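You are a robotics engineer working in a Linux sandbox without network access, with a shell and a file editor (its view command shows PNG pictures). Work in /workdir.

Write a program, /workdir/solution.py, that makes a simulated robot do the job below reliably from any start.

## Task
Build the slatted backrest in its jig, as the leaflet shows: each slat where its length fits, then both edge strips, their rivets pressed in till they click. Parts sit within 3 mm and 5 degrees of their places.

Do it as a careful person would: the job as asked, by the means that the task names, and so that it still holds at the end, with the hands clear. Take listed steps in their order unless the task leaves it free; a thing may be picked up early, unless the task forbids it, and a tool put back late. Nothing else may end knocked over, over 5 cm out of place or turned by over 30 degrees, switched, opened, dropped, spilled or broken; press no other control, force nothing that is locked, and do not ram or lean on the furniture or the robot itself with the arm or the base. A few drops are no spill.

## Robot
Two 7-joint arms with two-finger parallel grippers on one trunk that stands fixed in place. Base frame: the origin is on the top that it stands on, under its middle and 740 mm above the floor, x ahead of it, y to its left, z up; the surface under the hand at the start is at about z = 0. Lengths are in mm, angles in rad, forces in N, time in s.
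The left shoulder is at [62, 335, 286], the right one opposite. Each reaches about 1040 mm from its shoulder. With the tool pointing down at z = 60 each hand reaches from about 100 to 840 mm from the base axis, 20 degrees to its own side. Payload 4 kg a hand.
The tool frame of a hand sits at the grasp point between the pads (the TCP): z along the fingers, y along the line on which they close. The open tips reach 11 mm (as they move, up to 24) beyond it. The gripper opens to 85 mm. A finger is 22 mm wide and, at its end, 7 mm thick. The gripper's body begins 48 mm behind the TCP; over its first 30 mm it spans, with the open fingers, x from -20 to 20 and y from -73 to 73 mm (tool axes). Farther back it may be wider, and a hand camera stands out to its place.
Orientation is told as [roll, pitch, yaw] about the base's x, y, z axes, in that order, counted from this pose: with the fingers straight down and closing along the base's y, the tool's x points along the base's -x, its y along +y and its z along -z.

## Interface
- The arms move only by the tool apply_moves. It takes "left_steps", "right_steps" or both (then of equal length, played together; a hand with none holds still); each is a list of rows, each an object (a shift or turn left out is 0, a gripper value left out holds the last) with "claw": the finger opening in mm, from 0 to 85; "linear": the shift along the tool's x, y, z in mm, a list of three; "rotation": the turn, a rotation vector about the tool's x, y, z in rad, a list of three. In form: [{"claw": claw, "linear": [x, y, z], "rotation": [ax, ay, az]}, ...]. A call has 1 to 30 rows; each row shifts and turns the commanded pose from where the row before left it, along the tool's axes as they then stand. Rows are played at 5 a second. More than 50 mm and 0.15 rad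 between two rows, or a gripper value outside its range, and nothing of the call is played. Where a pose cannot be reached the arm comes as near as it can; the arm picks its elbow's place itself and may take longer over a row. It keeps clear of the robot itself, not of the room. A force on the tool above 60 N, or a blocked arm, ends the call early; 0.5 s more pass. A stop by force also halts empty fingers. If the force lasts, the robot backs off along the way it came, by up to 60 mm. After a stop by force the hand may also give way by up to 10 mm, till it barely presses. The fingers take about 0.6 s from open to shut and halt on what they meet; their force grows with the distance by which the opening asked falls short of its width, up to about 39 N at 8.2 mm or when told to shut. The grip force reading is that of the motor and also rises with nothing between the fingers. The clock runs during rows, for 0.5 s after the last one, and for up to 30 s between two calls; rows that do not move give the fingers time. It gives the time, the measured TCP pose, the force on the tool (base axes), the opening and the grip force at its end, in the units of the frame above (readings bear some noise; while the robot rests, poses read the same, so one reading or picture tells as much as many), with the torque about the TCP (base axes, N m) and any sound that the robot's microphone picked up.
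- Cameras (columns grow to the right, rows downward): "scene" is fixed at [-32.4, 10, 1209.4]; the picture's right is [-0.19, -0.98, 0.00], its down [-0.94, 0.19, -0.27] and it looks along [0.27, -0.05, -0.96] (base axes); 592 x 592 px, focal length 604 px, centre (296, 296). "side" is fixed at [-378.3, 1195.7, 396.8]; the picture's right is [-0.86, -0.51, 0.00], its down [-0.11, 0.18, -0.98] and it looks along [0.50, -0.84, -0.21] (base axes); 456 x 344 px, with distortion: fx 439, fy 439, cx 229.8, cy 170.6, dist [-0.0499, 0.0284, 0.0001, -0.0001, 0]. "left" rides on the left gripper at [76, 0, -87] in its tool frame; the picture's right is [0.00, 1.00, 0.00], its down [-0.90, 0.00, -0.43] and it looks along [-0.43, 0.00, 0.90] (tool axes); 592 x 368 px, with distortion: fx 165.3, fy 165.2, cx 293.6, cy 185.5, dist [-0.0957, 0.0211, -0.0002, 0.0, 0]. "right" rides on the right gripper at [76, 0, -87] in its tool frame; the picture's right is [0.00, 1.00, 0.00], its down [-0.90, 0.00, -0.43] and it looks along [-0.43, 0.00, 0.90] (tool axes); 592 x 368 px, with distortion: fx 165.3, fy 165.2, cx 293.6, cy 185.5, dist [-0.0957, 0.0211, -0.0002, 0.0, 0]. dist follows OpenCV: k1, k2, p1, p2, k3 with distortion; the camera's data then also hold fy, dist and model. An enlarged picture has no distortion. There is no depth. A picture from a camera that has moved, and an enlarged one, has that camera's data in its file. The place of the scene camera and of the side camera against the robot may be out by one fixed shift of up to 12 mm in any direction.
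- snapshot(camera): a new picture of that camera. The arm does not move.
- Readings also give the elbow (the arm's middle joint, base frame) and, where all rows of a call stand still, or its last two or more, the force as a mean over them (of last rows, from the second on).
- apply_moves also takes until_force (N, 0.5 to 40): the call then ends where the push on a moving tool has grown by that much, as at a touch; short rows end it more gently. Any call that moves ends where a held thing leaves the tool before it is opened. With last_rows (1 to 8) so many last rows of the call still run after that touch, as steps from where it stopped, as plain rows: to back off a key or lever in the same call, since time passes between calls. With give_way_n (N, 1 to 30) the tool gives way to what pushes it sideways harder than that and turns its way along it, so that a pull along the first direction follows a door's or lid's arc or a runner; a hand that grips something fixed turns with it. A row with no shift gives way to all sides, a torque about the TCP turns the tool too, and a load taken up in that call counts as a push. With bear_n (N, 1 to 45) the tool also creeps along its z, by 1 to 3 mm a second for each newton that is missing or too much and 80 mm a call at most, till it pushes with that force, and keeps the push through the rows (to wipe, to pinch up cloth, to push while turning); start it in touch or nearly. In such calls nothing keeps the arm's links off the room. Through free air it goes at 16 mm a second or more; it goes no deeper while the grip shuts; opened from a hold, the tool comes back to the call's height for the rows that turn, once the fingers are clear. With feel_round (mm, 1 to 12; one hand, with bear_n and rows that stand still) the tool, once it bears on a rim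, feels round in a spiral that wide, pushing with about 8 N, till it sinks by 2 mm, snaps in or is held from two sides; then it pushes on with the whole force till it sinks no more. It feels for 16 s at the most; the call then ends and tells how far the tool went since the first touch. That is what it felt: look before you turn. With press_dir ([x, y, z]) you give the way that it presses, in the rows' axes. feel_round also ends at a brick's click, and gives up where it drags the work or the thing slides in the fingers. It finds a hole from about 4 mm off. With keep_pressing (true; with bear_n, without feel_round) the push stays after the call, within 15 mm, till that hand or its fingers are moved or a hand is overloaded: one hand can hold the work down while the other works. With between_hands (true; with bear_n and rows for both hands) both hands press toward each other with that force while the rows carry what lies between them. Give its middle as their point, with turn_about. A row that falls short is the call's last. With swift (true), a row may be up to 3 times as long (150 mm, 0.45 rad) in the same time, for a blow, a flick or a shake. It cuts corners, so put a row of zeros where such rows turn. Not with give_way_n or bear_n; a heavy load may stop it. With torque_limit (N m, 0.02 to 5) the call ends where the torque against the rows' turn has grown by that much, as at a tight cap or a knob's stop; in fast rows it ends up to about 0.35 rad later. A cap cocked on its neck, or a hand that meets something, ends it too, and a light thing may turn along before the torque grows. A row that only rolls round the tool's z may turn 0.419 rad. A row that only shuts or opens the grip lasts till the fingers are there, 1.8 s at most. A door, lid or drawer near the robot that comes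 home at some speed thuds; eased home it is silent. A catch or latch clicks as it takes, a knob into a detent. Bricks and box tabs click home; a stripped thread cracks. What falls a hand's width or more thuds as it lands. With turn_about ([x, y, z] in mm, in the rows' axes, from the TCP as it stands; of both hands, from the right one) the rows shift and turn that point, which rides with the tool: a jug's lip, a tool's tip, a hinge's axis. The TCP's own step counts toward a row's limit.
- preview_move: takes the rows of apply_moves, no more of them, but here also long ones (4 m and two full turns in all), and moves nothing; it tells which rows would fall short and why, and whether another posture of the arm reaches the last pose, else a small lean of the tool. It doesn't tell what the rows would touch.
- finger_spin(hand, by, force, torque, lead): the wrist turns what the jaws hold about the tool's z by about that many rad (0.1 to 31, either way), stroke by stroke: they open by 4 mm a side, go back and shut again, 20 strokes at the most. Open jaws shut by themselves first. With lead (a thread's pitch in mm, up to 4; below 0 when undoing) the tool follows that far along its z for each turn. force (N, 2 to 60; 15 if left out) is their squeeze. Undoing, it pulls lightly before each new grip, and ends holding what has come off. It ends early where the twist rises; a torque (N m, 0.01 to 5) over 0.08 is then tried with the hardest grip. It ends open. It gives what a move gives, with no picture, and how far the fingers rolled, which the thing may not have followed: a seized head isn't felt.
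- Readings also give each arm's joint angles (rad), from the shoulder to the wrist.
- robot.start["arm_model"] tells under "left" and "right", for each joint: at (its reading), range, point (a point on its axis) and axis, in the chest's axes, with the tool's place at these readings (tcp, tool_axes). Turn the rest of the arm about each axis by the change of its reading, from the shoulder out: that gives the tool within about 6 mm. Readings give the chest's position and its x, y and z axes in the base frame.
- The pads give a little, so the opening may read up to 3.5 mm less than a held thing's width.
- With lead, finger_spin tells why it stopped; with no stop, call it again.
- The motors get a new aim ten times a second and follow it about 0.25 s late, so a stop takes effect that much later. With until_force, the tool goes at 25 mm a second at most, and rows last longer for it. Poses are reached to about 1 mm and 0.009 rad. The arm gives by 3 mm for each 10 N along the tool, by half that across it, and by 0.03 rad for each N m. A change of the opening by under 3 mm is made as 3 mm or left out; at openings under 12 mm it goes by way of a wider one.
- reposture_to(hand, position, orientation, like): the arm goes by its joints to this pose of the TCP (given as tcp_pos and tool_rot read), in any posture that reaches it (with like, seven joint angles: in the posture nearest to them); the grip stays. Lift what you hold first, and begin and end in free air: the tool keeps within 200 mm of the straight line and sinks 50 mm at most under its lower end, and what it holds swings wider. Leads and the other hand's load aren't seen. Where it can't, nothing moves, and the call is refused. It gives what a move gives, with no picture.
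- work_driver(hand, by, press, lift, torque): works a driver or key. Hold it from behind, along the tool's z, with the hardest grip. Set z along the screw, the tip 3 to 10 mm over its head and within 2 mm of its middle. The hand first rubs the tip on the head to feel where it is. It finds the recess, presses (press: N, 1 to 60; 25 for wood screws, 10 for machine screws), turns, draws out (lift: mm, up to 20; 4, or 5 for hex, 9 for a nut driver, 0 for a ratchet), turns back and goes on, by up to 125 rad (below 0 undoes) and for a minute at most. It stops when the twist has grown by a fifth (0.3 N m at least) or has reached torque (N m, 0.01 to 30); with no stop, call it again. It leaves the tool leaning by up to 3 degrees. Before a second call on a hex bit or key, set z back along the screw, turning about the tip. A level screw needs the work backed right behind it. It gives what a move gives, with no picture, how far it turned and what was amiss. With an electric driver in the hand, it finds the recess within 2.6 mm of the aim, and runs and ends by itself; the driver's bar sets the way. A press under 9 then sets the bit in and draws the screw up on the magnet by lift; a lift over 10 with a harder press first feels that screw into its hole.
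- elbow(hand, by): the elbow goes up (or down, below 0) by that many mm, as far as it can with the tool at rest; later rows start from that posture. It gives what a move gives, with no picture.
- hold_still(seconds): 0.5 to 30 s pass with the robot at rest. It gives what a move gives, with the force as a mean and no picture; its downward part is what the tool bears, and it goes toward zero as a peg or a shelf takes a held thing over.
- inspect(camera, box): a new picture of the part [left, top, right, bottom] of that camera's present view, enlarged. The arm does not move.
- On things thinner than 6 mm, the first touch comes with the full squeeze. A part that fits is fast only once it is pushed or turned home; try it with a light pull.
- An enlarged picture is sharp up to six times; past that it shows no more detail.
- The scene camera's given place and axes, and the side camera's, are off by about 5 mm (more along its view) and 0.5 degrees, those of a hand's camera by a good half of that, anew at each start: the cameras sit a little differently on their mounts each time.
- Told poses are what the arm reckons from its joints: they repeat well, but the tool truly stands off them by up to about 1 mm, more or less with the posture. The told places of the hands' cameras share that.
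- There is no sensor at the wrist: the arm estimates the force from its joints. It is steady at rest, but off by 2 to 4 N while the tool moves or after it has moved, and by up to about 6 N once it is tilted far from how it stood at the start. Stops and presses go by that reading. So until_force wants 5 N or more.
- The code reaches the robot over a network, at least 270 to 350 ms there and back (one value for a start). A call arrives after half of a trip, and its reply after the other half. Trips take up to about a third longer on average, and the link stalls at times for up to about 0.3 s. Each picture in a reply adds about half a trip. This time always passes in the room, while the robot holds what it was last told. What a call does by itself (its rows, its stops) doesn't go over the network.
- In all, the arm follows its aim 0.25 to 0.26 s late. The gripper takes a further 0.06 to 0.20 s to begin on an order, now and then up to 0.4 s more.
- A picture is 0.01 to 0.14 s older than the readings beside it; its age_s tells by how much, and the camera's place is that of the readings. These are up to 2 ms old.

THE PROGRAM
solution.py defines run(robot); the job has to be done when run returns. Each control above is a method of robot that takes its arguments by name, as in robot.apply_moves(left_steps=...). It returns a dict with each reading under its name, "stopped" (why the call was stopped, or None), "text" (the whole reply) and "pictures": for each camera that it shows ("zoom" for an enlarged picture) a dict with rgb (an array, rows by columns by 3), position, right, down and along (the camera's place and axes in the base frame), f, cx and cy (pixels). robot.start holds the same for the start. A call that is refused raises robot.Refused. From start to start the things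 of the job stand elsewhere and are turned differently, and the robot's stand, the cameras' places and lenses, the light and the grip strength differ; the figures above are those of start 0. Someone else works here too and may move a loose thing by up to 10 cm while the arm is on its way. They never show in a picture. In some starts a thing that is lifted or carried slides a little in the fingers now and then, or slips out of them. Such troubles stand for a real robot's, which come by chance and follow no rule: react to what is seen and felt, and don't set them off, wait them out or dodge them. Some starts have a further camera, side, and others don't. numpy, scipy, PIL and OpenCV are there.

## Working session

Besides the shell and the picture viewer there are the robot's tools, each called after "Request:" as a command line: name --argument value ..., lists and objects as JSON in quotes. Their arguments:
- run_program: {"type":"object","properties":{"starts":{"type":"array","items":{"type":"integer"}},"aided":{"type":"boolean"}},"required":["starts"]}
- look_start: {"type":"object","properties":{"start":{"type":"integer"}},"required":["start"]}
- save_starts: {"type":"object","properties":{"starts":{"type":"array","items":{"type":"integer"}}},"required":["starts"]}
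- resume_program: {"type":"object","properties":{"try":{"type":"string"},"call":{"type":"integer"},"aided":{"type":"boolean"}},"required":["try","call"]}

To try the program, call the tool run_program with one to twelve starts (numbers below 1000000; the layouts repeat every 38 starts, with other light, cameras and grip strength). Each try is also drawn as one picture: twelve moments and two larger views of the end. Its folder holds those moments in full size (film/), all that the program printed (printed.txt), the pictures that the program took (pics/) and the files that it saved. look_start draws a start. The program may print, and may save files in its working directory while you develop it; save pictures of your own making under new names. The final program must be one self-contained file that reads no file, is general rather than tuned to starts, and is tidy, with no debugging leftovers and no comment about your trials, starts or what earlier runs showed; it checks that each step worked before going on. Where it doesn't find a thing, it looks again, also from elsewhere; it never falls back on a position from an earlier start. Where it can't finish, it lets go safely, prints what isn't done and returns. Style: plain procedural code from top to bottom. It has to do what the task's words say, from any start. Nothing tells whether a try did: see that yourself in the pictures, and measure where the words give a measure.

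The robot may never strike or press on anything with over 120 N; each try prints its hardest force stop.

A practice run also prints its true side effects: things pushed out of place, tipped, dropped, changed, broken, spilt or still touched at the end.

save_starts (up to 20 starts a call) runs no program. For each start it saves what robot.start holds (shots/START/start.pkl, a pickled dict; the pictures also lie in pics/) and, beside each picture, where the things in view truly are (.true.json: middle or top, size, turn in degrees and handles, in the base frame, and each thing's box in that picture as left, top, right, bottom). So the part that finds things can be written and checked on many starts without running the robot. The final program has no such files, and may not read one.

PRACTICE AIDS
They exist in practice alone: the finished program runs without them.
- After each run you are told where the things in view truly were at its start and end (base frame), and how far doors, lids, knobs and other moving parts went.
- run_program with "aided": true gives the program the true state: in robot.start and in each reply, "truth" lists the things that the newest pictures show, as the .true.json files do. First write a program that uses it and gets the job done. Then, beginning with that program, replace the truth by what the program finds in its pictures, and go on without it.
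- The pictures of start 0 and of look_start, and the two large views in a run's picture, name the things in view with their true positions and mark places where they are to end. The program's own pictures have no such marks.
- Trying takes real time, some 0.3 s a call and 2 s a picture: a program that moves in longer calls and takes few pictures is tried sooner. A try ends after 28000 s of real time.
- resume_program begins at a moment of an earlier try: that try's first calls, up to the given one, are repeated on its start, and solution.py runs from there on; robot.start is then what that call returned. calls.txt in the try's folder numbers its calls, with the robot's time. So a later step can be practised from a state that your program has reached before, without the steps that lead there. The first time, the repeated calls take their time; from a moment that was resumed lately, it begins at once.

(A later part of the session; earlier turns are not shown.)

Request:
run_program --starts '[228,229,230,231,232,233,234,235,236,237,238,239]'

```text
start 228: the program ran to its end; ended at 1162 s after 633 calls; force stops 0; side effects: none; picture: runs/057_start228/film.png
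truly, at the start (base frame, mm): back slat middle [370.0, 209.0, 14.0], turned 0.0 degrees; back slat middle [363.0, 254.0, 14.0], turned -3.0 degrees; back slat middle [362.0, 321.0, 14.0], turned 2.0 degrees; back slat middle [356.0, 360.0, 14.0], turned 0.0 degrees; back slat middle [356.0, -290.0, 14.0], turned 0.0 degrees; back slat middle [339.0, -340.0, 14.0], turned -3.0 degrees; back slat middle [331.0, -401.0, 14.0], turned 0.0 degrees; edge strip middle [419.0, 425.0, 4.0], turned -78.0 degrees; edge strip middle [423.0, -502.0, 4.0], turned 121.0 degrees; push rivet middle [161.0, -254.0, 8.0], turned 143.0 degrees; push rivet middle [261.0, -265.0, 6.0], turned 45.0 degrees; push rivet middle [313.0, -213.0, 6.0], turned -47.0 degrees; push rivet middle [217.0, -235.0, 6.0], turned 130.0 degrees; leaflet middle [668.0, 67.0, 133.0], turned -90.0 degrees; backrest frame middle [361.0, -15.0, 19.0], turned -90.0 degrees
truly, at the end (base frame, mm): back slat middle [362.0, -15.0, 30.0], turned 90.0 degrees; back slat middle [278.0, -15.0, 30.0], turned -90.0 degrees; back slat middle [418.0, -16.0, 30.0], turned 90.0 degrees; back slat middle [334.0, -15.0, 30.0], turned 90.0 degrees; back slat middle [446.0, -15.0, 30.0], turned 90.0 degrees; back slat middle [306.0, -16.0, 30.0], turned -90.0 degrees; back slat middle [390.0, -15.0, 30.0], turned -90.0 degrees; edge strip middle [362.0, 109.0, 28.0], turned -100.0 degrees; edge strip middle [362.0, -140.0, 28.0], turned 100.0 degrees; push rivet middle [251.0, 129.0, 28.0], turned -155.0 degrees; push rivet middle [473.0, 91.0, 28.0], turned -88.0 degrees; push rivet middle [473.0, -121.0, 28.0], turned -178.0 degrees; push rivet middle [251.0, -159.0, 28.0], turned 108.0 degrees; arm pad middle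 [326.0, 520.0, 14.0], turned -90.0 degrees; cross screwdriver middle [500.0, 627.0, 101.0], turned -90.0 degrees; pad plate middle [356.0, 605.0, 6.0], turned -90.0 degrees
The backrest is built.
events slat 1: does not lie where it was seen; rivet 1: does not lie where it was seen clicks 4 1715 s real 84 cpu

start 229: the program ran to its end; ended at 2166 s after 1245 calls; force stops 0; side effects: none; picture: runs/057_start229/film.png
truly, at the start (base frame, mm): back slat middle [344.0, 120.0, 14.0], turned -6.0 degrees; back slat middle [399.0, 171.0, 14.0], turned 0.0 degrees; back slat middle [341.0, 214.0, 14.0], turned 0.0 degrees; back slat middle [353.0, 264.0, 14.0], turned -2.0 degrees; back slat middle [361.0, -663.0, 14.0], turned 9.0 degrees; back slat middle [239.0, -406.0, 14.0], turned -10.0 degrees; back slat middle [318.0, -490.0, 14.0], turned -7.0 degrees; edge strip middle [377.0, 340.0, 4.0], turned 101.0 degrees; edge strip middle [376.0, -561.0, 4.0], turned -90.0 degrees; push rivet middle [412.0, -364.0, 8.0], turned -93.0 degrees; push rivet middle [149.0, -136.0, 8.0], turned -129.0 degrees; push rivet middle [146.0, -230.0, 8.0], turned 151.0 degrees; push rivet middle [185.0, -313.0, 8.0], turned -148.0 degrees; backrest frame middle [361.0, -115.0, 19.0], turned -90.0 degrees; leaflet middle [655.0, -111.0, 133.0], turned -90.0 degrees
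truly, at the end (base frame, mm): 
The backrest is not finished (). Not done: rivet 1, rivet 2, rivet 3, rivet 4.
events slat 4: slipped; slat 7: slipped; rivet 4: slipped; rivet 4: the rivet does not go into the ; rivet 4: slipped; rivet 4: the rivet does not go into the ; rivet 4: the rivet does not go into the ; rivet 4: the rivet does not go into the ; rivet 4: slipped clicks 0 3390 s real 175 cpu

start 230: the program ran to its end; ended at 1307 s after 747 calls; force stops 0; side effects: none; picture: runs/057_start230/film.png
truly, at the start (base frame, mm): back slat middle [384.0, 206.0, 14.0], turned 0.0 degrees; back slat middle [328.0, 256.0, 14.0], turned 1.0 degrees; back slat middle [280.0, 300.0, 14.0], turned -1.0 degrees; back slat middle [354.0, 364.0, 14.0], turned 4.0 degrees; back slat middle [388.0, -292.0, 14.0], turned -180.0 degrees; back slat middle [356.0, -340.0, 14.0], turned 0.0 degrees; back slat middle [404.0, -401.0, 14.0], turned 171.0 degrees; edge strip middle [354.0, 435.0, 4.0], turned -81.0 degrees; edge strip middle [439.0, -534.0, 4.0], turned 107.0 degrees; push rivet middle [169.0, -21.0, 8.0], turned -151.0 degrees; push rivet middle [127.0, -82.0, 8.0], turned -115.0 degrees; push rivet middle [156.0, -204.0, 8.0], turned -114.0 degrees; push rivet middle [313.0, -214.0, 6.0], turned -91.0 degrees; backrest frame middle [361.0, -15.0, 19.0], turned -90.0 degrees; leaflet middle [648.0, -20.0, 133.0], turned -96.0 degrees; arm pad middle [326.0, 520.0, 14.0], turned -90.0 degrees
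truly, at the end (base frame, mm): back slat middle [362.0, -16.0, 30.0], turned 90.0 degrees; back slat middle [278.0, -15.0, 30.0], turned 90.0 degrees; back slat middle [418.0, -15.0, 30.0], turned -90.0 degrees; back slat middle [334.0, -15.0, 30.0], turned 90.0 degrees; back slat middle [446.0, -15.0, 30.0], turned -90.0 degrees; back slat middle [306.0, -15.0, 30.0], turned 90.0 degrees; back slat middle [390.0, -15.0, 30.0], turned 90.0 degrees; edge strip middle [362.0, 110.0, 28.0], turned -100.0 degrees; edge strip middle [362.0, -141.0, 28.0], turned 100.0 degrees; push rivet middle [473.0, 91.0, 28.0], turned -92.0 degrees; push rivet middle [251.0, 128.0, 28.0], turned 169.0 degrees; push rivet middle [251.0, -159.0, 28.0], turned 154.0 degrees; push rivet middle [473.0, -122.0, 28.0], turned -115.0 degrees; arm pad middle [326.0, 520.0, 14.0], turned -90.0 degrees; cross screwdriver middle [500.0, 627.0, 101.0], turned -90.0 degrees; pad plate middle [356.0, 605.0, 6.0], turned -90.0 degrees
The backrest is built.
events slat 6: does not go into its seat; slat 6: does not lie where it was seen; strip 2: does not lie in its seat clicks 4 1976 s real 98 cpu

start 231: the program ran to its end; ended at 1187 s after 666 calls; force stops 0; side effects: none; picture: runs/057_start231/film.png
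truly, at the start (base frame, mm): back slat middle [356.0, 210.0, 14.0], turned 0.0 degrees; back slat middle [323.0, 247.0, 14.0], turned 0.0 degrees; back slat middle [309.0, 299.0, 14.0], turned 7.0 degrees; back slat middle [409.0, 360.0, 14.0], turned -3.0 degrees; back slat middle [369.0, -288.0, 14.0], turned 3.0 degrees; back slat middle [300.0, -340.0, 14.0], turned -175.0 degrees; back slat middle [357.0, -402.0, 14.0], turned 2.0 degrees; edge strip middle [398.0, 439.0, 4.0], turned -97.0 degrees; edge strip middle [490.0, -471.0, 4.0], turned 85.0 degrees; push rivet middle [234.0, -537.0, 8.0], turned 143.0 degrees; push rivet middle [124.0, -170.0, 8.0], turned -136.0 degrees; push rivet middle [154.0, -224.0, 8.0], turned -163.0 degrees; push rivet middle [461.0, -214.0, 8.0], turned -53.0 degrees; leaflet middle [662.0, 16.0, 133.0], turned -91.0 degrees; backrest frame middle [361.0, -15.0, 19.0], turned -90.0 degrees
truly, at the end (base frame, mm): back slat middle [362.0, -15.0, 30.0], turned -90.0 degrees; back slat middle [278.0, -14.0, 30.0], turned 90.0 degrees; back slat middle [418.0, -15.0, 30.0], turned 90.0 degrees; back slat middle [334.0, -15.0, 30.0], turned -90.0 degrees; back slat middle [446.0, -15.0, 30.0], turned 90.0 degrees; back slat middle [306.0, -15.0, 30.0], turned -90.0 degrees; back slat middle [390.0, -15.0, 30.0], turned 90.0 degrees; edge strip middle [362.0, 111.0, 28.0], turned -100.0 degrees; edge strip middle [361.0, -140.0, 28.0], turned 100.0 degrees; push rivet middle [251.0, 129.0, 28.0], turned -125.0 degrees; push rivet middle [473.0, 91.0, 28.0], turned -63.0 degrees; push rivet middle [250.0, -158.0, 28.0], turned 82.0 degrees; push rivet middle [472.0, -121.0, 28.0], turned 121.0 degrees; arm pad middle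 [326.0, 520.0, 14.0], turned -90.0 degrees; cross screwdriver middle [500.0, 628.0, 101.0], turned -90.0 degrees; pad plate middle [356.0, 605.0, 6.0], turned -90.0 degrees
The backrest is built.
events  clicks 4 1759 s real 78 cpu

start 232: the program ran to its end; ended at 1188 s after 658 calls; force stops 0; side effects: none; picture: runs/057_start232/film.png
truly, at the start (base frame, mm): back slat middle [376.0, 205.0, 14.0], turned 0.0 degrees; back slat middle [406.0, 253.0, 14.0], turned -1.0 degrees; back slat middle [345.0, 301.0, 14.0], turned -4.0 degrees; back slat middle [388.0, 363.0, 14.0], turned -5.0 degrees; back slat middle [337.0, -293.0, 14.0], turned 1.0 degrees; back slat middle [286.0, -337.0, 14.0], turned -177.0 degrees; back slat middle [376.0, -419.0, 14.0], turned -3.0 degrees; edge strip middle [187.0, 435.0, 4.0], turned 102.0 degrees; edge strip middle [392.0, -474.0, 4.0], turned -91.0 degrees; push rivet middle [140.0, -11.0, 8.0], turned -165.0 degrees; push rivet middle [275.0, -215.0, 6.0], turned -84.0 degrees; push rivet middle [162.0, -110.0, 8.0], turned -150.0 degrees; push rivet middle [482.0, -260.0, 8.0], turned -117.0 degrees; leaflet middle [635.0, -5.0, 133.0], turned -92.0 degrees; backrest frame middle [361.0, -15.0, 19.0], turned -90.0 degrees
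truly, at the end (base frame, mm): back slat middle [361.0, -16.0, 30.0], turned 90.0 degrees; back slat middle [277.0, -16.0, 30.0], turned -90.0 degrees; back slat middle [417.0, -16.0, 30.0], turned -90.0 degrees; back slat middle [333.0, -15.0, 30.0], turned -90.0 degrees; back slat middle [445.0, -15.0, 30.0], turned 90.0 degrees; back slat middle [305.0, -15.0, 30.0], turned -90.0 degrees; back slat middle [389.0, -15.0, 30.0], turned -90.0 degrees; edge strip middle [360.0, 109.0, 28.0], turned 80.0 degrees; edge strip middle [360.0, -140.0, 28.0], turned -80.0 degrees; push rivet middle [472.0, 91.0, 28.0], turned -98.0 degrees; push rivet middle [250.0, -159.0, 28.0], turned 132.0 degrees; push rivet middle [250.0, 128.0, 28.0], turned -171.0 degrees; push rivet middle [472.0, -122.0, 28.0], turned 66.0 degrees; arm pad middle [326.0, 520.0, 14.0], turned -90.0 degrees; cross screwdriver middle [500.0, 627.0, 101.0], turned -90.0 degrees; pad plate middle [356.0, 605.0, 6.0], turned -90.0 degrees
truly, parts that move: way bar (green end pushed in: it drives in; red: o slides from -5 (shut) to 5 (open) mm: 5 at the start, 5 to 5 on the way, 5 at the end
The backrest is built.
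events slat 2: does not lie where it was seen; strip 1: does not lie in its seat; strip 2: does not lie in its seat clicks 4 1702 s real 89 cpu

start 233: the program ran to its end; ended at 1322 s after 731 calls; force stops 0; side effects: none; picture: runs/057_start233/film.png
truly, at the start (base frame, mm): back slat middle [318.0, 213.0, 14.0], turned 5.0 degrees; back slat middle [342.0, 266.0, 14.0], turned 2.0 degrees; back slat middle [356.0, 310.0, 14.0], turned 0.0 degrees; back slat middle [387.0, 356.0, 14.0], turned 3.0 degrees; back slat middle [273.0, -289.0, 14.0], turned -7.0 degrees; back slat middle [358.0, -340.0, 14.0], turned 0.0 degrees; back slat middle [281.0, -391.0, 14.0], turned 0.0 degrees; edge strip middle [420.0, 452.0, 4.0], turned -92.0 degrees; edge strip middle [341.0, -440.0, 4.0], turned -90.0 degrees; push rivet middle [240.0, -522.0, 8.0], turned -122.0 degrees; push rivet middle [502.0, -289.0, 8.0], turned -122.0 degrees; push rivet middle [482.0, -491.0, 8.0], turned 28.0 degrees; push rivet middle [493.0, -243.0, 8.0], turned -67.0 degrees; backrest frame middle [361.0, -15.0, 19.0], turned -90.0 degrees; leaflet middle [629.0, -54.0, 133.0], turned -90.0 degrees
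truly, at the end (base frame, mm): back slat middle [362.0, -15.0, 30.0], turned 90.0 degrees; back slat middle [277.0, -15.0, 30.0], turned -90.0 degrees; back slat middle [418.0, -15.0, 30.0], turned 90.0 degrees; back slat middle [334.0, -15.0, 30.0], turned 90.0 degrees; back slat middle [446.0, -16.0, 30.0], turned -90.0 degrees; back slat middle [306.0, -15.0, 30.0], turned -90.0 degrees; back slat middle [390.0, -15.0, 30.0], turned -90.0 degrees; edge strip middle [362.0, 110.0, 28.0], turned -100.0 degrees; edge strip middle [362.0, -141.0, 28.0], turned -80.0 degrees; push rivet middle [251.0, 129.0, 28.0], turned -47.0 degrees; push rivet middle [251.0, -159.0, 28.0], turned 109.0 degrees; push rivet middle [473.0, 91.0, 28.0], turned -83.0 degrees; push rivet middle [473.0, -121.0, 28.0], turned -12.0 degrees; arm pad middle [326.0, 520.0, 14.0], turned -90.0 degrees; cross screwdriver middle [500.0, 628.0, 101.0], turned -90.0 degrees; pad plate middle [356.0, 605.0, 6.0], turned -90.0 degrees
The backrest is built.
events strip 1: slipped; strip 1: does not lie in its seat; rivet 2: does not lie where it was seen; rivet 3: does not lie where it was seen clicks 4 1964 s real 86 cpu

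start 234: the program ran to its end; ended at 1537 s after 858 calls; force stops 0; side effects: none; picture: runs/057_start234/film.png
truly, at the start (base frame, mm): back slat middle [309.0, 205.0, 14.0], turned -1.0 degrees; back slat middle [404.0, 268.0, 14.0], turned -1.0 degrees; back slat middle [323.0, 335.0, 14.0], turned -2.0 degrees; back slat middle [277.0, 384.0, 14.0], turned 0.0 degrees; back slat middle [430.0, -280.0, 14.0], turned 176.0 degrees; back slat middle [394.0, -347.0, 14.0], turned 0.0 degrees; back slat middle [276.0, -400.0, 14.0], turned -2.0 degrees; edge strip middle [221.0, 451.0, 4.0], turned -91.0 degrees; edge strip middle [345.0, -452.0, 4.0], turned -91.0 degrees; push rivet middle [82.0, -136.0, 8.0], turned -125.0 degrees; push rivet middle [192.0, -106.0, 8.0], turned 160.0 degrees; push rivet middle [186.0, -346.0, 8.0], turned -11.0 degrees; push rivet middle [249.0, -563.0, 8.0], turned -135.0 degrees; leaflet middle [626.0, 20.0, 133.0], turned -89.0 degrees; backrest frame middle [361.0, -15.0, 19.0], turned -90.0 degrees
truly, at the end (base frame, mm): back slat middle [362.0, -15.0, 30.0], turned -90.0 degrees; back slat middle [278.0, -15.0, 30.0], turned -90.0 degrees; back slat middle [418.0, -15.0, 30.0], turned -90.0 degrees; back slat middle [334.0, -15.0, 30.0], turned 90.0 degrees; back slat middle [445.0, -15.0, 30.0], turned 90.0 degrees; back slat middle [306.0, -15.0, 30.0], turned 90.0 degrees; back slat middle [390.0, -15.0, 30.0], turned -90.0 degrees; edge strip middle [362.0, 110.0, 28.0], turned -100.0 degrees; edge strip middle [361.0, -140.0, 28.0], turned -81.0 degrees; push rivet middle [473.0, 91.0, 28.0], turned -94.0 degrees; push rivet middle [472.0, -122.0, 28.0], turned -80.0 degrees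; push rivet middle [250.0, -159.0, 28.0], turned 142.0 degrees; push rivet middle [251.0, 129.0, 28.0], turned -56.0 degrees; arm pad middle [326.0, 520.0, 14.0], turned -90.0 degrees; cross screwdriver middle [500.0, 627.0, 101.0], turned -90.0 degrees; pad plate middle [356.0, 605.0, 6.0], turned -90.0 degrees
truly, parts that move: way bar (green end pushed in: it drives in; red: o slides from -5 (shut) to 5 (open) mm: 5 at the start, 5 to 5 on the way, 5 at the end
The backrest is built.
events slat 1: slipped; slat 2: slipped; slat 2: slipped; rivet 4: slipped clicks 4 2139 s real 158 cpu

start 235: the program ran to its end; ended at 1327 s after 737 calls; force stops 0; side effects: none; picture: runs/057_start235/film.png
truly, at the start (base frame, mm): back slat middle [208.0, 200.0, 14.0], turned -169.0 degrees; back slat middle [394.0, 264.0, 14.0], turned 0.0 degrees; back slat middle [380.0, 316.0, 14.0], turned 1.0 degrees; back slat middle [384.0, 367.0, 14.0], turned 4.0 degrees; back slat middle [393.0, -286.0, 14.0], turned -2.0 degrees; back slat middle [368.0, -333.0, 14.0], turned 4.0 degrees; back slat middle [396.0, -393.0, 14.0], turned 6.0 degrees; edge strip middle [345.0, 442.0, 4.0], turned 85.0 degrees; edge strip middle [282.0, -549.0, 4.0], turned 105.0 degrees; push rivet middle [132.0, -152.0, 8.0], turned 137.0 degrees; push rivet middle [87.0, -154.0, 8.0], turned 114.0 degrees; push rivet middle [160.0, -79.0, 8.0], turned -131.0 degrees; push rivet middle [144.0, -221.0, 8.0], turned -14.0 degrees; leaflet middle [645.0, -42.0, 133.0], turned -95.0 degrees; backrest frame middle [361.0, -15.0, 19.0], turned -90.0 degrees
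truly, at the end (base frame, mm): back slat middle [361.0, -14.0, 30.0], turned -90.0 degrees; back slat middle [277.0, -15.0, 30.0], turned -90.0 degrees; back slat middle [417.0, -15.0, 30.0], turned 90.0 degrees; back slat middle [333.0, -15.0, 30.0], turned 90.0 degrees; back slat middle [445.0, -15.0, 30.0], turned -90.0 degrees; back slat middle [305.0, -15.0, 30.0], turned 90.0 degrees; back slat middle [389.0, -15.0, 30.0], turned 90.0 degrees; edge strip middle [360.0, 110.0, 28.0], turned -100.0 degrees; edge strip middle [361.0, -140.0, 28.0], turned 100.0 degrees; push rivet middle [472.0, 92.0, 28.0], turned -72.0 degrees; push rivet middle [250.0, 129.0, 28.0], turned -156.0 degrees; push rivet middle [472.0, -120.0, 28.0], turned 65.0 degrees; push rivet middle [250.0, -159.0, 28.0], turned 150.0 degrees; arm pad middle [326.0, 520.0, 14.0], turned -90.0 degrees; cross screwdriver middle [500.0, 628.0, 101.0], turned -90.0 degrees; pad plate middle [356.0, 605.0, 6.0], turned -90.0 degrees
The backrest is built.
events rivet 2: slipped; rivet 4: slipped clicks 4 1950 s real 88 cpu

start 236: the program ran to its end; ended at 1168 s after 667 calls; force stops 0; side effects: none; picture: runs/057_start236/film.png
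truly, at the start (base frame, mm): back slat middle [387.0, 202.0, 14.0], turned 4.0 degrees; back slat middle [294.0, 260.0, 14.0], turned -5.0 degrees; back slat middle [296.0, 311.0, 14.0], turned 1.0 degrees; back slat middle [303.0, 355.0, 14.0], turned 1.0 degrees; back slat middle [320.0, -287.0, 14.0], turned 2.0 degrees; back slat middle [426.0, -338.0, 14.0], turned 1.0 degrees; back slat middle [373.0, -388.0, 14.0], turned 4.0 degrees; edge strip middle [366.0, 412.0, 4.0], turned -94.0 degrees; edge strip middle [349.0, -437.0, 4.0], turned -91.0 degrees; push rivet middle [436.0, -492.0, 8.0], turned 31.0 degrees; push rivet middle [156.0, -125.0, 8.0], turned -163.0 degrees; push rivet middle [253.0, -216.0, 8.0], turned -97.0 degrees; push rivet middle [356.0, -559.0, 8.0], turned -26.0 degrees; leaflet middle [665.0, -79.0, 133.0], turned -90.0 degrees; backrest frame middle [361.0, -15.0, 19.0], turned -90.0 degrees
truly, at the end (base frame, mm): back slat middle [361.0, -15.0, 30.0], turned 90.0 degrees; back slat middle [277.0, -15.0, 30.0], turned -90.0 degrees; back slat middle [417.0, -15.0, 30.0], turned 90.0 degrees; back slat middle [333.0, -15.0, 30.0], turned 90.0 degrees; back slat middle [445.0, -15.0, 30.0], turned 90.0 degrees; back slat middle [305.0, -14.0, 30.0], turned 90.0 degrees; back slat middle [389.0, -15.0, 30.0], turned 90.0 degrees; edge strip middle [362.0, 111.0, 28.0], turned -100.0 degrees; edge strip middle [361.0, -140.0, 28.0], turned -80.0 degrees; push rivet middle [250.0, -159.0, 28.0], turned 155.0 degrees; push rivet middle [250.0, 129.0, 28.0], turned 118.0 degrees; push rivet middle [472.0, -121.0, 28.0], turned 87.0 degrees; push rivet middle [472.0, 91.0, 28.0], turned 81.0 degrees; arm pad middle [326.0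, 520.0, 14.0], turned -90.0 degrees; cross screwdriver middle [500.0, 627.0, 101.0], turned -90.0 degrees; pad plate middle [356.0, 605.0, 6.0], turned -90.0 degrees
The backrest is built.
events slat 4: does not lie where it was seen; strip 2: does not lie in its seat; rivet 3: does not lie where it was seen clicks 4 1651 s real 87 cpu

start 237: the program ran to its end; ended at 1180 s after 669 calls; force stops 0; side effects: none; picture: runs/057_start237/film.png
truly, at the start (base frame, mm): back slat middle [173.0, 197.0, 14.0], turned 1.0 degrees; back slat middle [372.0, 262.0, 14.0], turned 5.0 degrees; back slat middle [409.0, 327.0, 14.0], turned 3.0 degrees; back slat middle [363.0, 372.0, 14.0], turned 0.0 degrees; back slat middle [356.0, -290.0, 14.0], turned 0.0 degrees; back slat middle [402.0, -337.0, 14.0], turned 0.0 degrees; back slat middle [398.0, -386.0, 14.0], turned -3.0 degrees; edge strip middle [395.0, 421.0, 4.0], turned -89.0 degrees; edge strip middle [338.0, -475.0, 4.0], turned -90.0 degrees; push rivet middle [318.0, -527.0, 8.0], turned -107.0 degrees; push rivet middle [351.0, -268.0, 8.0], turned -107.0 degrees; push rivet middle [282.0, -204.0, 10.0], turned -92.0 degrees; push rivet middle [516.0, -248.0, 8.0], turned -100.0 degrees; leaflet middle [664.0, -81.0, 133.0], turned -91.0 degrees; backrest frame middle [361.0, -15.0, 19.0], turned -90.0 degrees
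truly, at the end (base frame, mm): back slat middle [362.0, -15.0, 30.0], turned 90.0 degrees; back slat middle [278.0, -16.0, 30.0], turned -90.0 degrees; back slat middle [418.0, -16.0, 30.0], turned 90.0 degrees; back slat middle [334.0, -15.0, 30.0], turned -90.0 degrees; back slat middle [446.0, -16.0, 30.0], turned 90.0 degrees; back slat middle [306.0, -16.0, 30.0], turned -90.0 degrees; back slat middle [390.0, -15.0, 30.0], turned -90.0 degrees; edge strip middle [362.0, 109.0, 28.0], turned -100.0 degrees; edge strip middle [361.0, -141.0, 28.0], turned -81.0 degrees; push rivet middle [251.0, 129.0, 28.0], turned -145.0 degrees; push rivet middle [250.0, -159.0, 28.0], turned 108.0 degrees; push rivet middle [472.0, -122.0, 28.0], turned 33.0 degrees; push rivet middle [473.0, 90.0, 28.0], turned 51.0 degrees; arm pad middle [326.0, 520.0, 14.0], turned -90.0 degrees; cross screwdriver middle [500.0, 627.0, 101.0], turned -90.0 degrees; pad plate middle [356.0, 605.0, 6.0], turned -90.0 degrees
The backrest is built.
events slat 4: slipped clicks 4 1817 s real 76 cpu

start 238: the program ran to its end; ended at 1702 s after 1141 calls; force stops 0; side effects: none; picture: runs/057_start238/film.png
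truly, at the start (base frame, mm): back slat middle [356.0, 210.0, 14.0], turned 0.0 degrees; back slat middle [356.0, 256.0, 14.0], turned 1.0 degrees; back slat middle [358.0, 309.0, 14.0], turned -2.0 degrees; back slat middle [457.0, 372.0, 14.0], turned -9.0 degrees; back slat middle [367.0, -287.0, 14.0], turned 3.0 degrees; back slat middle [375.0, -335.0, 14.0], turned 0.0 degrees; back slat middle [375.0, -386.0, 14.0], turned -174.0 degrees; edge strip middle [234.0, 454.0, 4.0], turned -93.0 degrees; edge strip middle [252.0, -438.0, 4.0], turned -90.0 degrees; push rivet middle [198.0, -242.0, 8.0], turned -137.0 degrees; push rivet middle [414.0, -510.0, 8.0], turned -67.0 degrees; push rivet middle [118.0, -63.0, 8.0], turned -172.0 degrees; push rivet middle [196.0, -8.0, 8.0], turned -41.0 degrees; leaflet middle [641.0, 70.0, 133.0], turned -88.0 degrees; backrest frame middle [361.0, -15.0, 19.0], turned -90.0 degrees
truly, at the end (base frame, mm): back slat middle [362.0, -23.0, 38.0], turned -89.0 degrees; back slat middle [278.0, -24.0, 37.0], turned -90.0 degrees; back slat middle [417.0, -22.0, 38.0], turned -90.0 degrees; back slat middle [334.0, -23.0, 37.0], turned -89.0 degrees; back slat middle [446.0, -22.0, 39.0], turned 90.0 degrees; back slat middle [305.0, -23.0, 37.0], turned 91.0 degrees; back slat middle [389.0, -23.0, 38.0], turned -90.0 degrees; edge strip middle [360.0, 101.0, 31.0], turned -100.0 degrees; edge strip middle [599.0, -270.0, 4.0], turned -90.0 degrees; push rivet middle [198.0, -242.0, 8.0], turned -137.0 degrees; push rivet middle [414.0, -510.0, 8.0], turned -67.0 degrees; push rivet middle [118.0, -63.0, 8.0], turned -172.0 degrees; push rivet middle [196.0, -8.0, 8.0], turned -40.0 degrees; arm pad middle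 [326.0, 520.0, 14.0], turned -90.0 degrees; cross screwdriver middle [500.0, 627.0, 101.0], turned -90.0 degrees; arm column middle [366.0, 685.0, 42.0], turned -90.0 degrees
The backrest is not finished (). Not done: strip 1, rivet 1, rivet 2, rivet 3, rivet 4.
events strip 1: slipped; strip 1: does not go into its seat; strip 1: does not go into its seat; strip 1: does not go into its seat; strip 1: does not go into its seat; strip 1: does not go into its seat; strip 1: does not go into its seat clicks 0 2875 s real 173 cpu

start 239: the program ran to its end; ended at 1167 s after 644 calls; force stops 0; side effects: none; picture: runs/057_start239/film.png
truly, at the start (base frame, mm): back slat middle [338.0, 224.0, 14.0], turned -3.0 degrees; back slat middle [347.0, 267.0, 14.0], turned 0.0 degrees; back slat middle [395.0, 321.0, 14.0], turned -6.0 degrees; back slat middle [323.0, 380.0, 14.0], turned 1.0 degrees; back slat middle [356.0, -290.0, 14.0], turned 0.0 degrees; back slat middle [367.0, -331.0, 14.0], turned 1.0 degrees; back slat middle [339.0, -380.0, 14.0], turned -3.0 degrees; edge strip middle [262.0, 429.0, 4.0], turned -87.0 degrees; edge strip middle [294.0, -520.0, 4.0], turned 106.0 degrees; push rivet middle [161.0, -433.0, 8.0], turned -82.0 degrees; push rivet middle [165.0, -122.0, 8.0], turned 140.0 degrees; push rivet middle [182.0, -314.0, 8.0], turned 169.0 degrees; push rivet middle [485.0, -243.0, 8.0], turned -90.0 degrees; leaflet middle [657.0, -103.0, 133.0], turned -86.0 degrees; backrest frame middle [361.0, -15.0, 19.0], turned -90.0 degrees
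truly, at the end (base frame, mm): back slat middle [362.0, -15.0, 30.0], turned -90.0 degrees; back slat middle [278.0, -15.0, 30.0], turned -90.0 degrees; back slat middle [418.0, -15.0, 30.0], turned -90.0 degrees; back slat middle [334.0, -15.0, 30.0], turned 90.0 degrees; back slat middle [446.0, -15.0, 30.0], turned 90.0 degrees; back slat middle [306.0, -15.0, 30.0], turned 90.0 degrees; back slat middle [390.0, -15.0, 30.0], turned -90.0 degrees; edge strip middle [362.0, 110.0, 28.0], turned -100.0 degrees; edge strip middle [362.0, -140.0, 28.0], turned 100.0 degrees; push rivet middle [251.0, -159.0, 28.0], turned 178.0 degrees; push rivet middle [473.0, 91.0, 28.0], turned -76.0 degrees; push rivet middle [251.0, 129.0, 28.0], turned -111.0 degrees; push rivet middle [473.0, -121.0, 28.0], turned 76.0 degrees; arm pad middle [326.0, 520.0, 14.0], turned -90.0 degrees; cross screwdriver middle [500.0, 628.0, 101.0], turned -90.0 degrees; pad plate middle [356.0, 605.0, 6.0], turned -90.0 degrees
The backrest is built.
events  clicks 4 1792 s real 71 cpu
```

```bash
cd /workdir; grep -n "^==\|!!\|big turn\|took\|set down\|reply" runs/057_start238/log.txt | cut -c1-190 | sed -n '/strip 1/,$p' | head -50
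```

```text
299:== strip 1 pic 112 call 319 t 496.4
302:took strip right cost 1.0/1.3 [ 266.56 -436.7    28.14   -0.31    8.59  180.  ] open 37 width 23.6 37.8 t 514.0
309:   reply 534.2 ["stopped in row 8 (right hand): the force on the tool changed by as much as was asked; the commanded pose now lies on the row's line, as far along as the tool got"]
317:== strip 2 pic 122 call 351 t 538.8
326:!! travel Setback: no free route pic 127 t 561.0
339:!! travel Setback: no free route pic 127 t 581.6
351:!! travel Setback: no free route pic 127 t 590.2
352:!! look Setback: no camera gets a view there pic 127 t 590.2
356:== strip 2 pic 129 call 377 t 610.8
359:took strip left cost 1.4/1.9 [249.58 454.61  28.14  -3.55   8.59 180.  ] open 29 width 23.6 38.0 t 626.4
367:   reply 641.9 ["stopped in row 8 (left hand): the force on the tool changed by as much as was asked; the commanded pose now lies on the row's line, as far along as the tool got"]
375:   reply 650.9 ["stopped in row 7 (left hand): the force on the tool changed by as much as was asked; the commanded pose now lies on the row's line, as far along as the tool got"]
391:== strip 1 pic 145 call 415 t 662.7
421:   reply 711.5 ['stopped in row 2 (left hand): the held thing left the tool; the commanded pose is now the measured one']
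422:!! take Setback: the part slipped out of the fingers pic 152 t 711.5
423:!!!! strip 1 the part slipped out of the fingers pic 152 t 711.5
424:== strip 1 pic 152 call 440 t 712.6
442:took strip left cost 0.2/0.2 [ 378.77 -140.6    65.3    10.18   -1.17  177.48] open 37 width 23.6 39.0 t 758.2
446:   reply 764.5 ["stopped in row 3 (left hand): the force on the tool changed by as much as was asked; the commanded pose now lies on the row's line, as far along as the tool got"]
454:   reply 772.4 ["stopped in row 4 (left hand): the force on the tool changed by as much as was asked; the commanded pose now lies on the row's line, as far along as the tool got"]
470:   reply 781.1 ["stopped in row 7 (left hand): the force on the tool changed by as much as was asked; the commanded pose now lies on the row's line, as far along as the tool got"]
493:   reply 794.4 ["stopped in row 8 (left hand): the force on the tool changed by as much as was asked; the commanded pose now lies on the row's line, as far along as the tool got"]
516:   reply 813.5 ["stopped in row 8 (left hand): the force on the tool changed by as much as was asked; the commanded pose now lies on the row's line, as far along as the tool got"]
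539:   reply 835.2 ["stopped in row 8 (left hand): the force on the tool changed by as much as was asked; the commanded pose now lies on the row's line, as far along as the tool got"]
555:   reply 849.1 ["stopped in row 7 (left hand): the force on the tool changed by as much as was asked; the commanded pose now lies on the row's line, as far along as the tool got"]
564:!!!! strip 1 the part does not go into its seat pic 191 t 852.3
566:set down left cost 2.7/3.2 [375.   240.    27.94   0.    -2.86 180.  ] open 0 [365.39 240.38  -0.54  -0.35  -0.11  -0.17] cpu 1.7 t 866.6
567:== strip 1 pic 191 call 546 t 866.6
585:took strip right cost 0.2/0.2 [352.52 239.72  26.76 179.67   0.   180.  ] open 37 width 23.6 38.4 t 915.5
594:   reply 934.3 ["stopped in row 3 (right hand): the force on the tool changed by as much as was asked; the commanded pose now lies on the row's line, as far along as the tool got"]
602:   reply 940.5 ["stopped in row 4 (right hand): the force on the tool changed by as much as was asked; the commanded pose now lies on the row's line, as far along as the tool got"]
618:   reply 950.2 ["stopped in row 7 (right hand): the force on the tool changed by as much as was asked; the commanded pose now lies on the row's line, as far along as the tool got"]
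641:   reply 966.5 ["stopped in row 8 (right hand): the force on the tool changed by as much as was asked; the commanded pose now lies on the row's line, as far along as the tool got"]
657:   reply 980.5 ["stopped in row 7 (right hand): the force on the tool changed by as much as was asked; the commanded pose now lies on the row's line, as far along as the tool got"]
673:   reply 989.9 ["stopped in row 6 (right hand): the force on the tool changed by as much as was asked; the commanded pose now lies on the row's line, as far along as the tool got"]
689:   reply 998.1 ["stopped in row 6 (right hand): the force on the tool changed by as much as was asked; the commanded pose now lies on the row's line, as far along as the tool got"]
698:!!!! strip 1 the part does not go into its seat pic 226 t 1001.1
699:set down right cost 4.0/4.0 [ 465.   -300.     28.44   30.     -2.86  180.  ] open 0 [ 454.51 -305.29    1.22   29.97   -0.88   -0.01] cpu 1.5 t 1013.0
700:== strip 1 pic 226 call 638 t 1013.0
715:took strip right cost 0.2/1.0 [ 442.76 -311.69   26.76 -150.05    0.    180.  ] open 37 width 23.6 38.8 t 1043.4
724:   reply 1066.8 ["stopped in row 3 (right hand): the force on the tool changed by as much as was asked; the commanded pose now lies on the row's line, as far along as the tool got"]
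731:   reply 1079.8 ["stopped in row 4 (right hand): the force on the tool changed by as much as was asked; the commanded pose now lies on the row's line, as far along as the tool got"]
739:   reply 1090.0 ["stopped in row 7 (right hand): the force on the tool changed by as much as was asked; the commanded pose now lies on the row's line, as far along as the tool got"]
753:   reply 1107.3 ["stopped in row 10 (right hand): the force on the tool changed by as much as was asked; the commanded pose now lies on the row's line, as far along as the tool got"]
771:   reply 1128.3 ["stopped in row 8 (right hand): the force on the tool changed by as much as was asked; the commanded pose now lies on the row's line, as far along as the tool got"]
785:   reply 1143.5 ["stopped in row 7 (right hand): the force on the tool changed by as much as was asked; the commanded pose now lies on the row's line, as far along as the tool got"]
793:   reply 1157.2 ["stopped in row 7 (right hand): the force on the tool changed by as much as was asked; the commanded pose now lies on the row's line, as far along as the tool got"]
798:!!!! strip 1 the part does not go into its seat pic 270 t 1160.1
799:set down right cost 4.0/4.0 [ 405.   -330.     27.49    0.      0.    180.  ] open 0 [ 392.51 -329.14    1.13 -179.82    0.36    0.14] cpu 1.5 t 1177.1
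800:== strip 1 pic 270 call 751 t 1177.1
```

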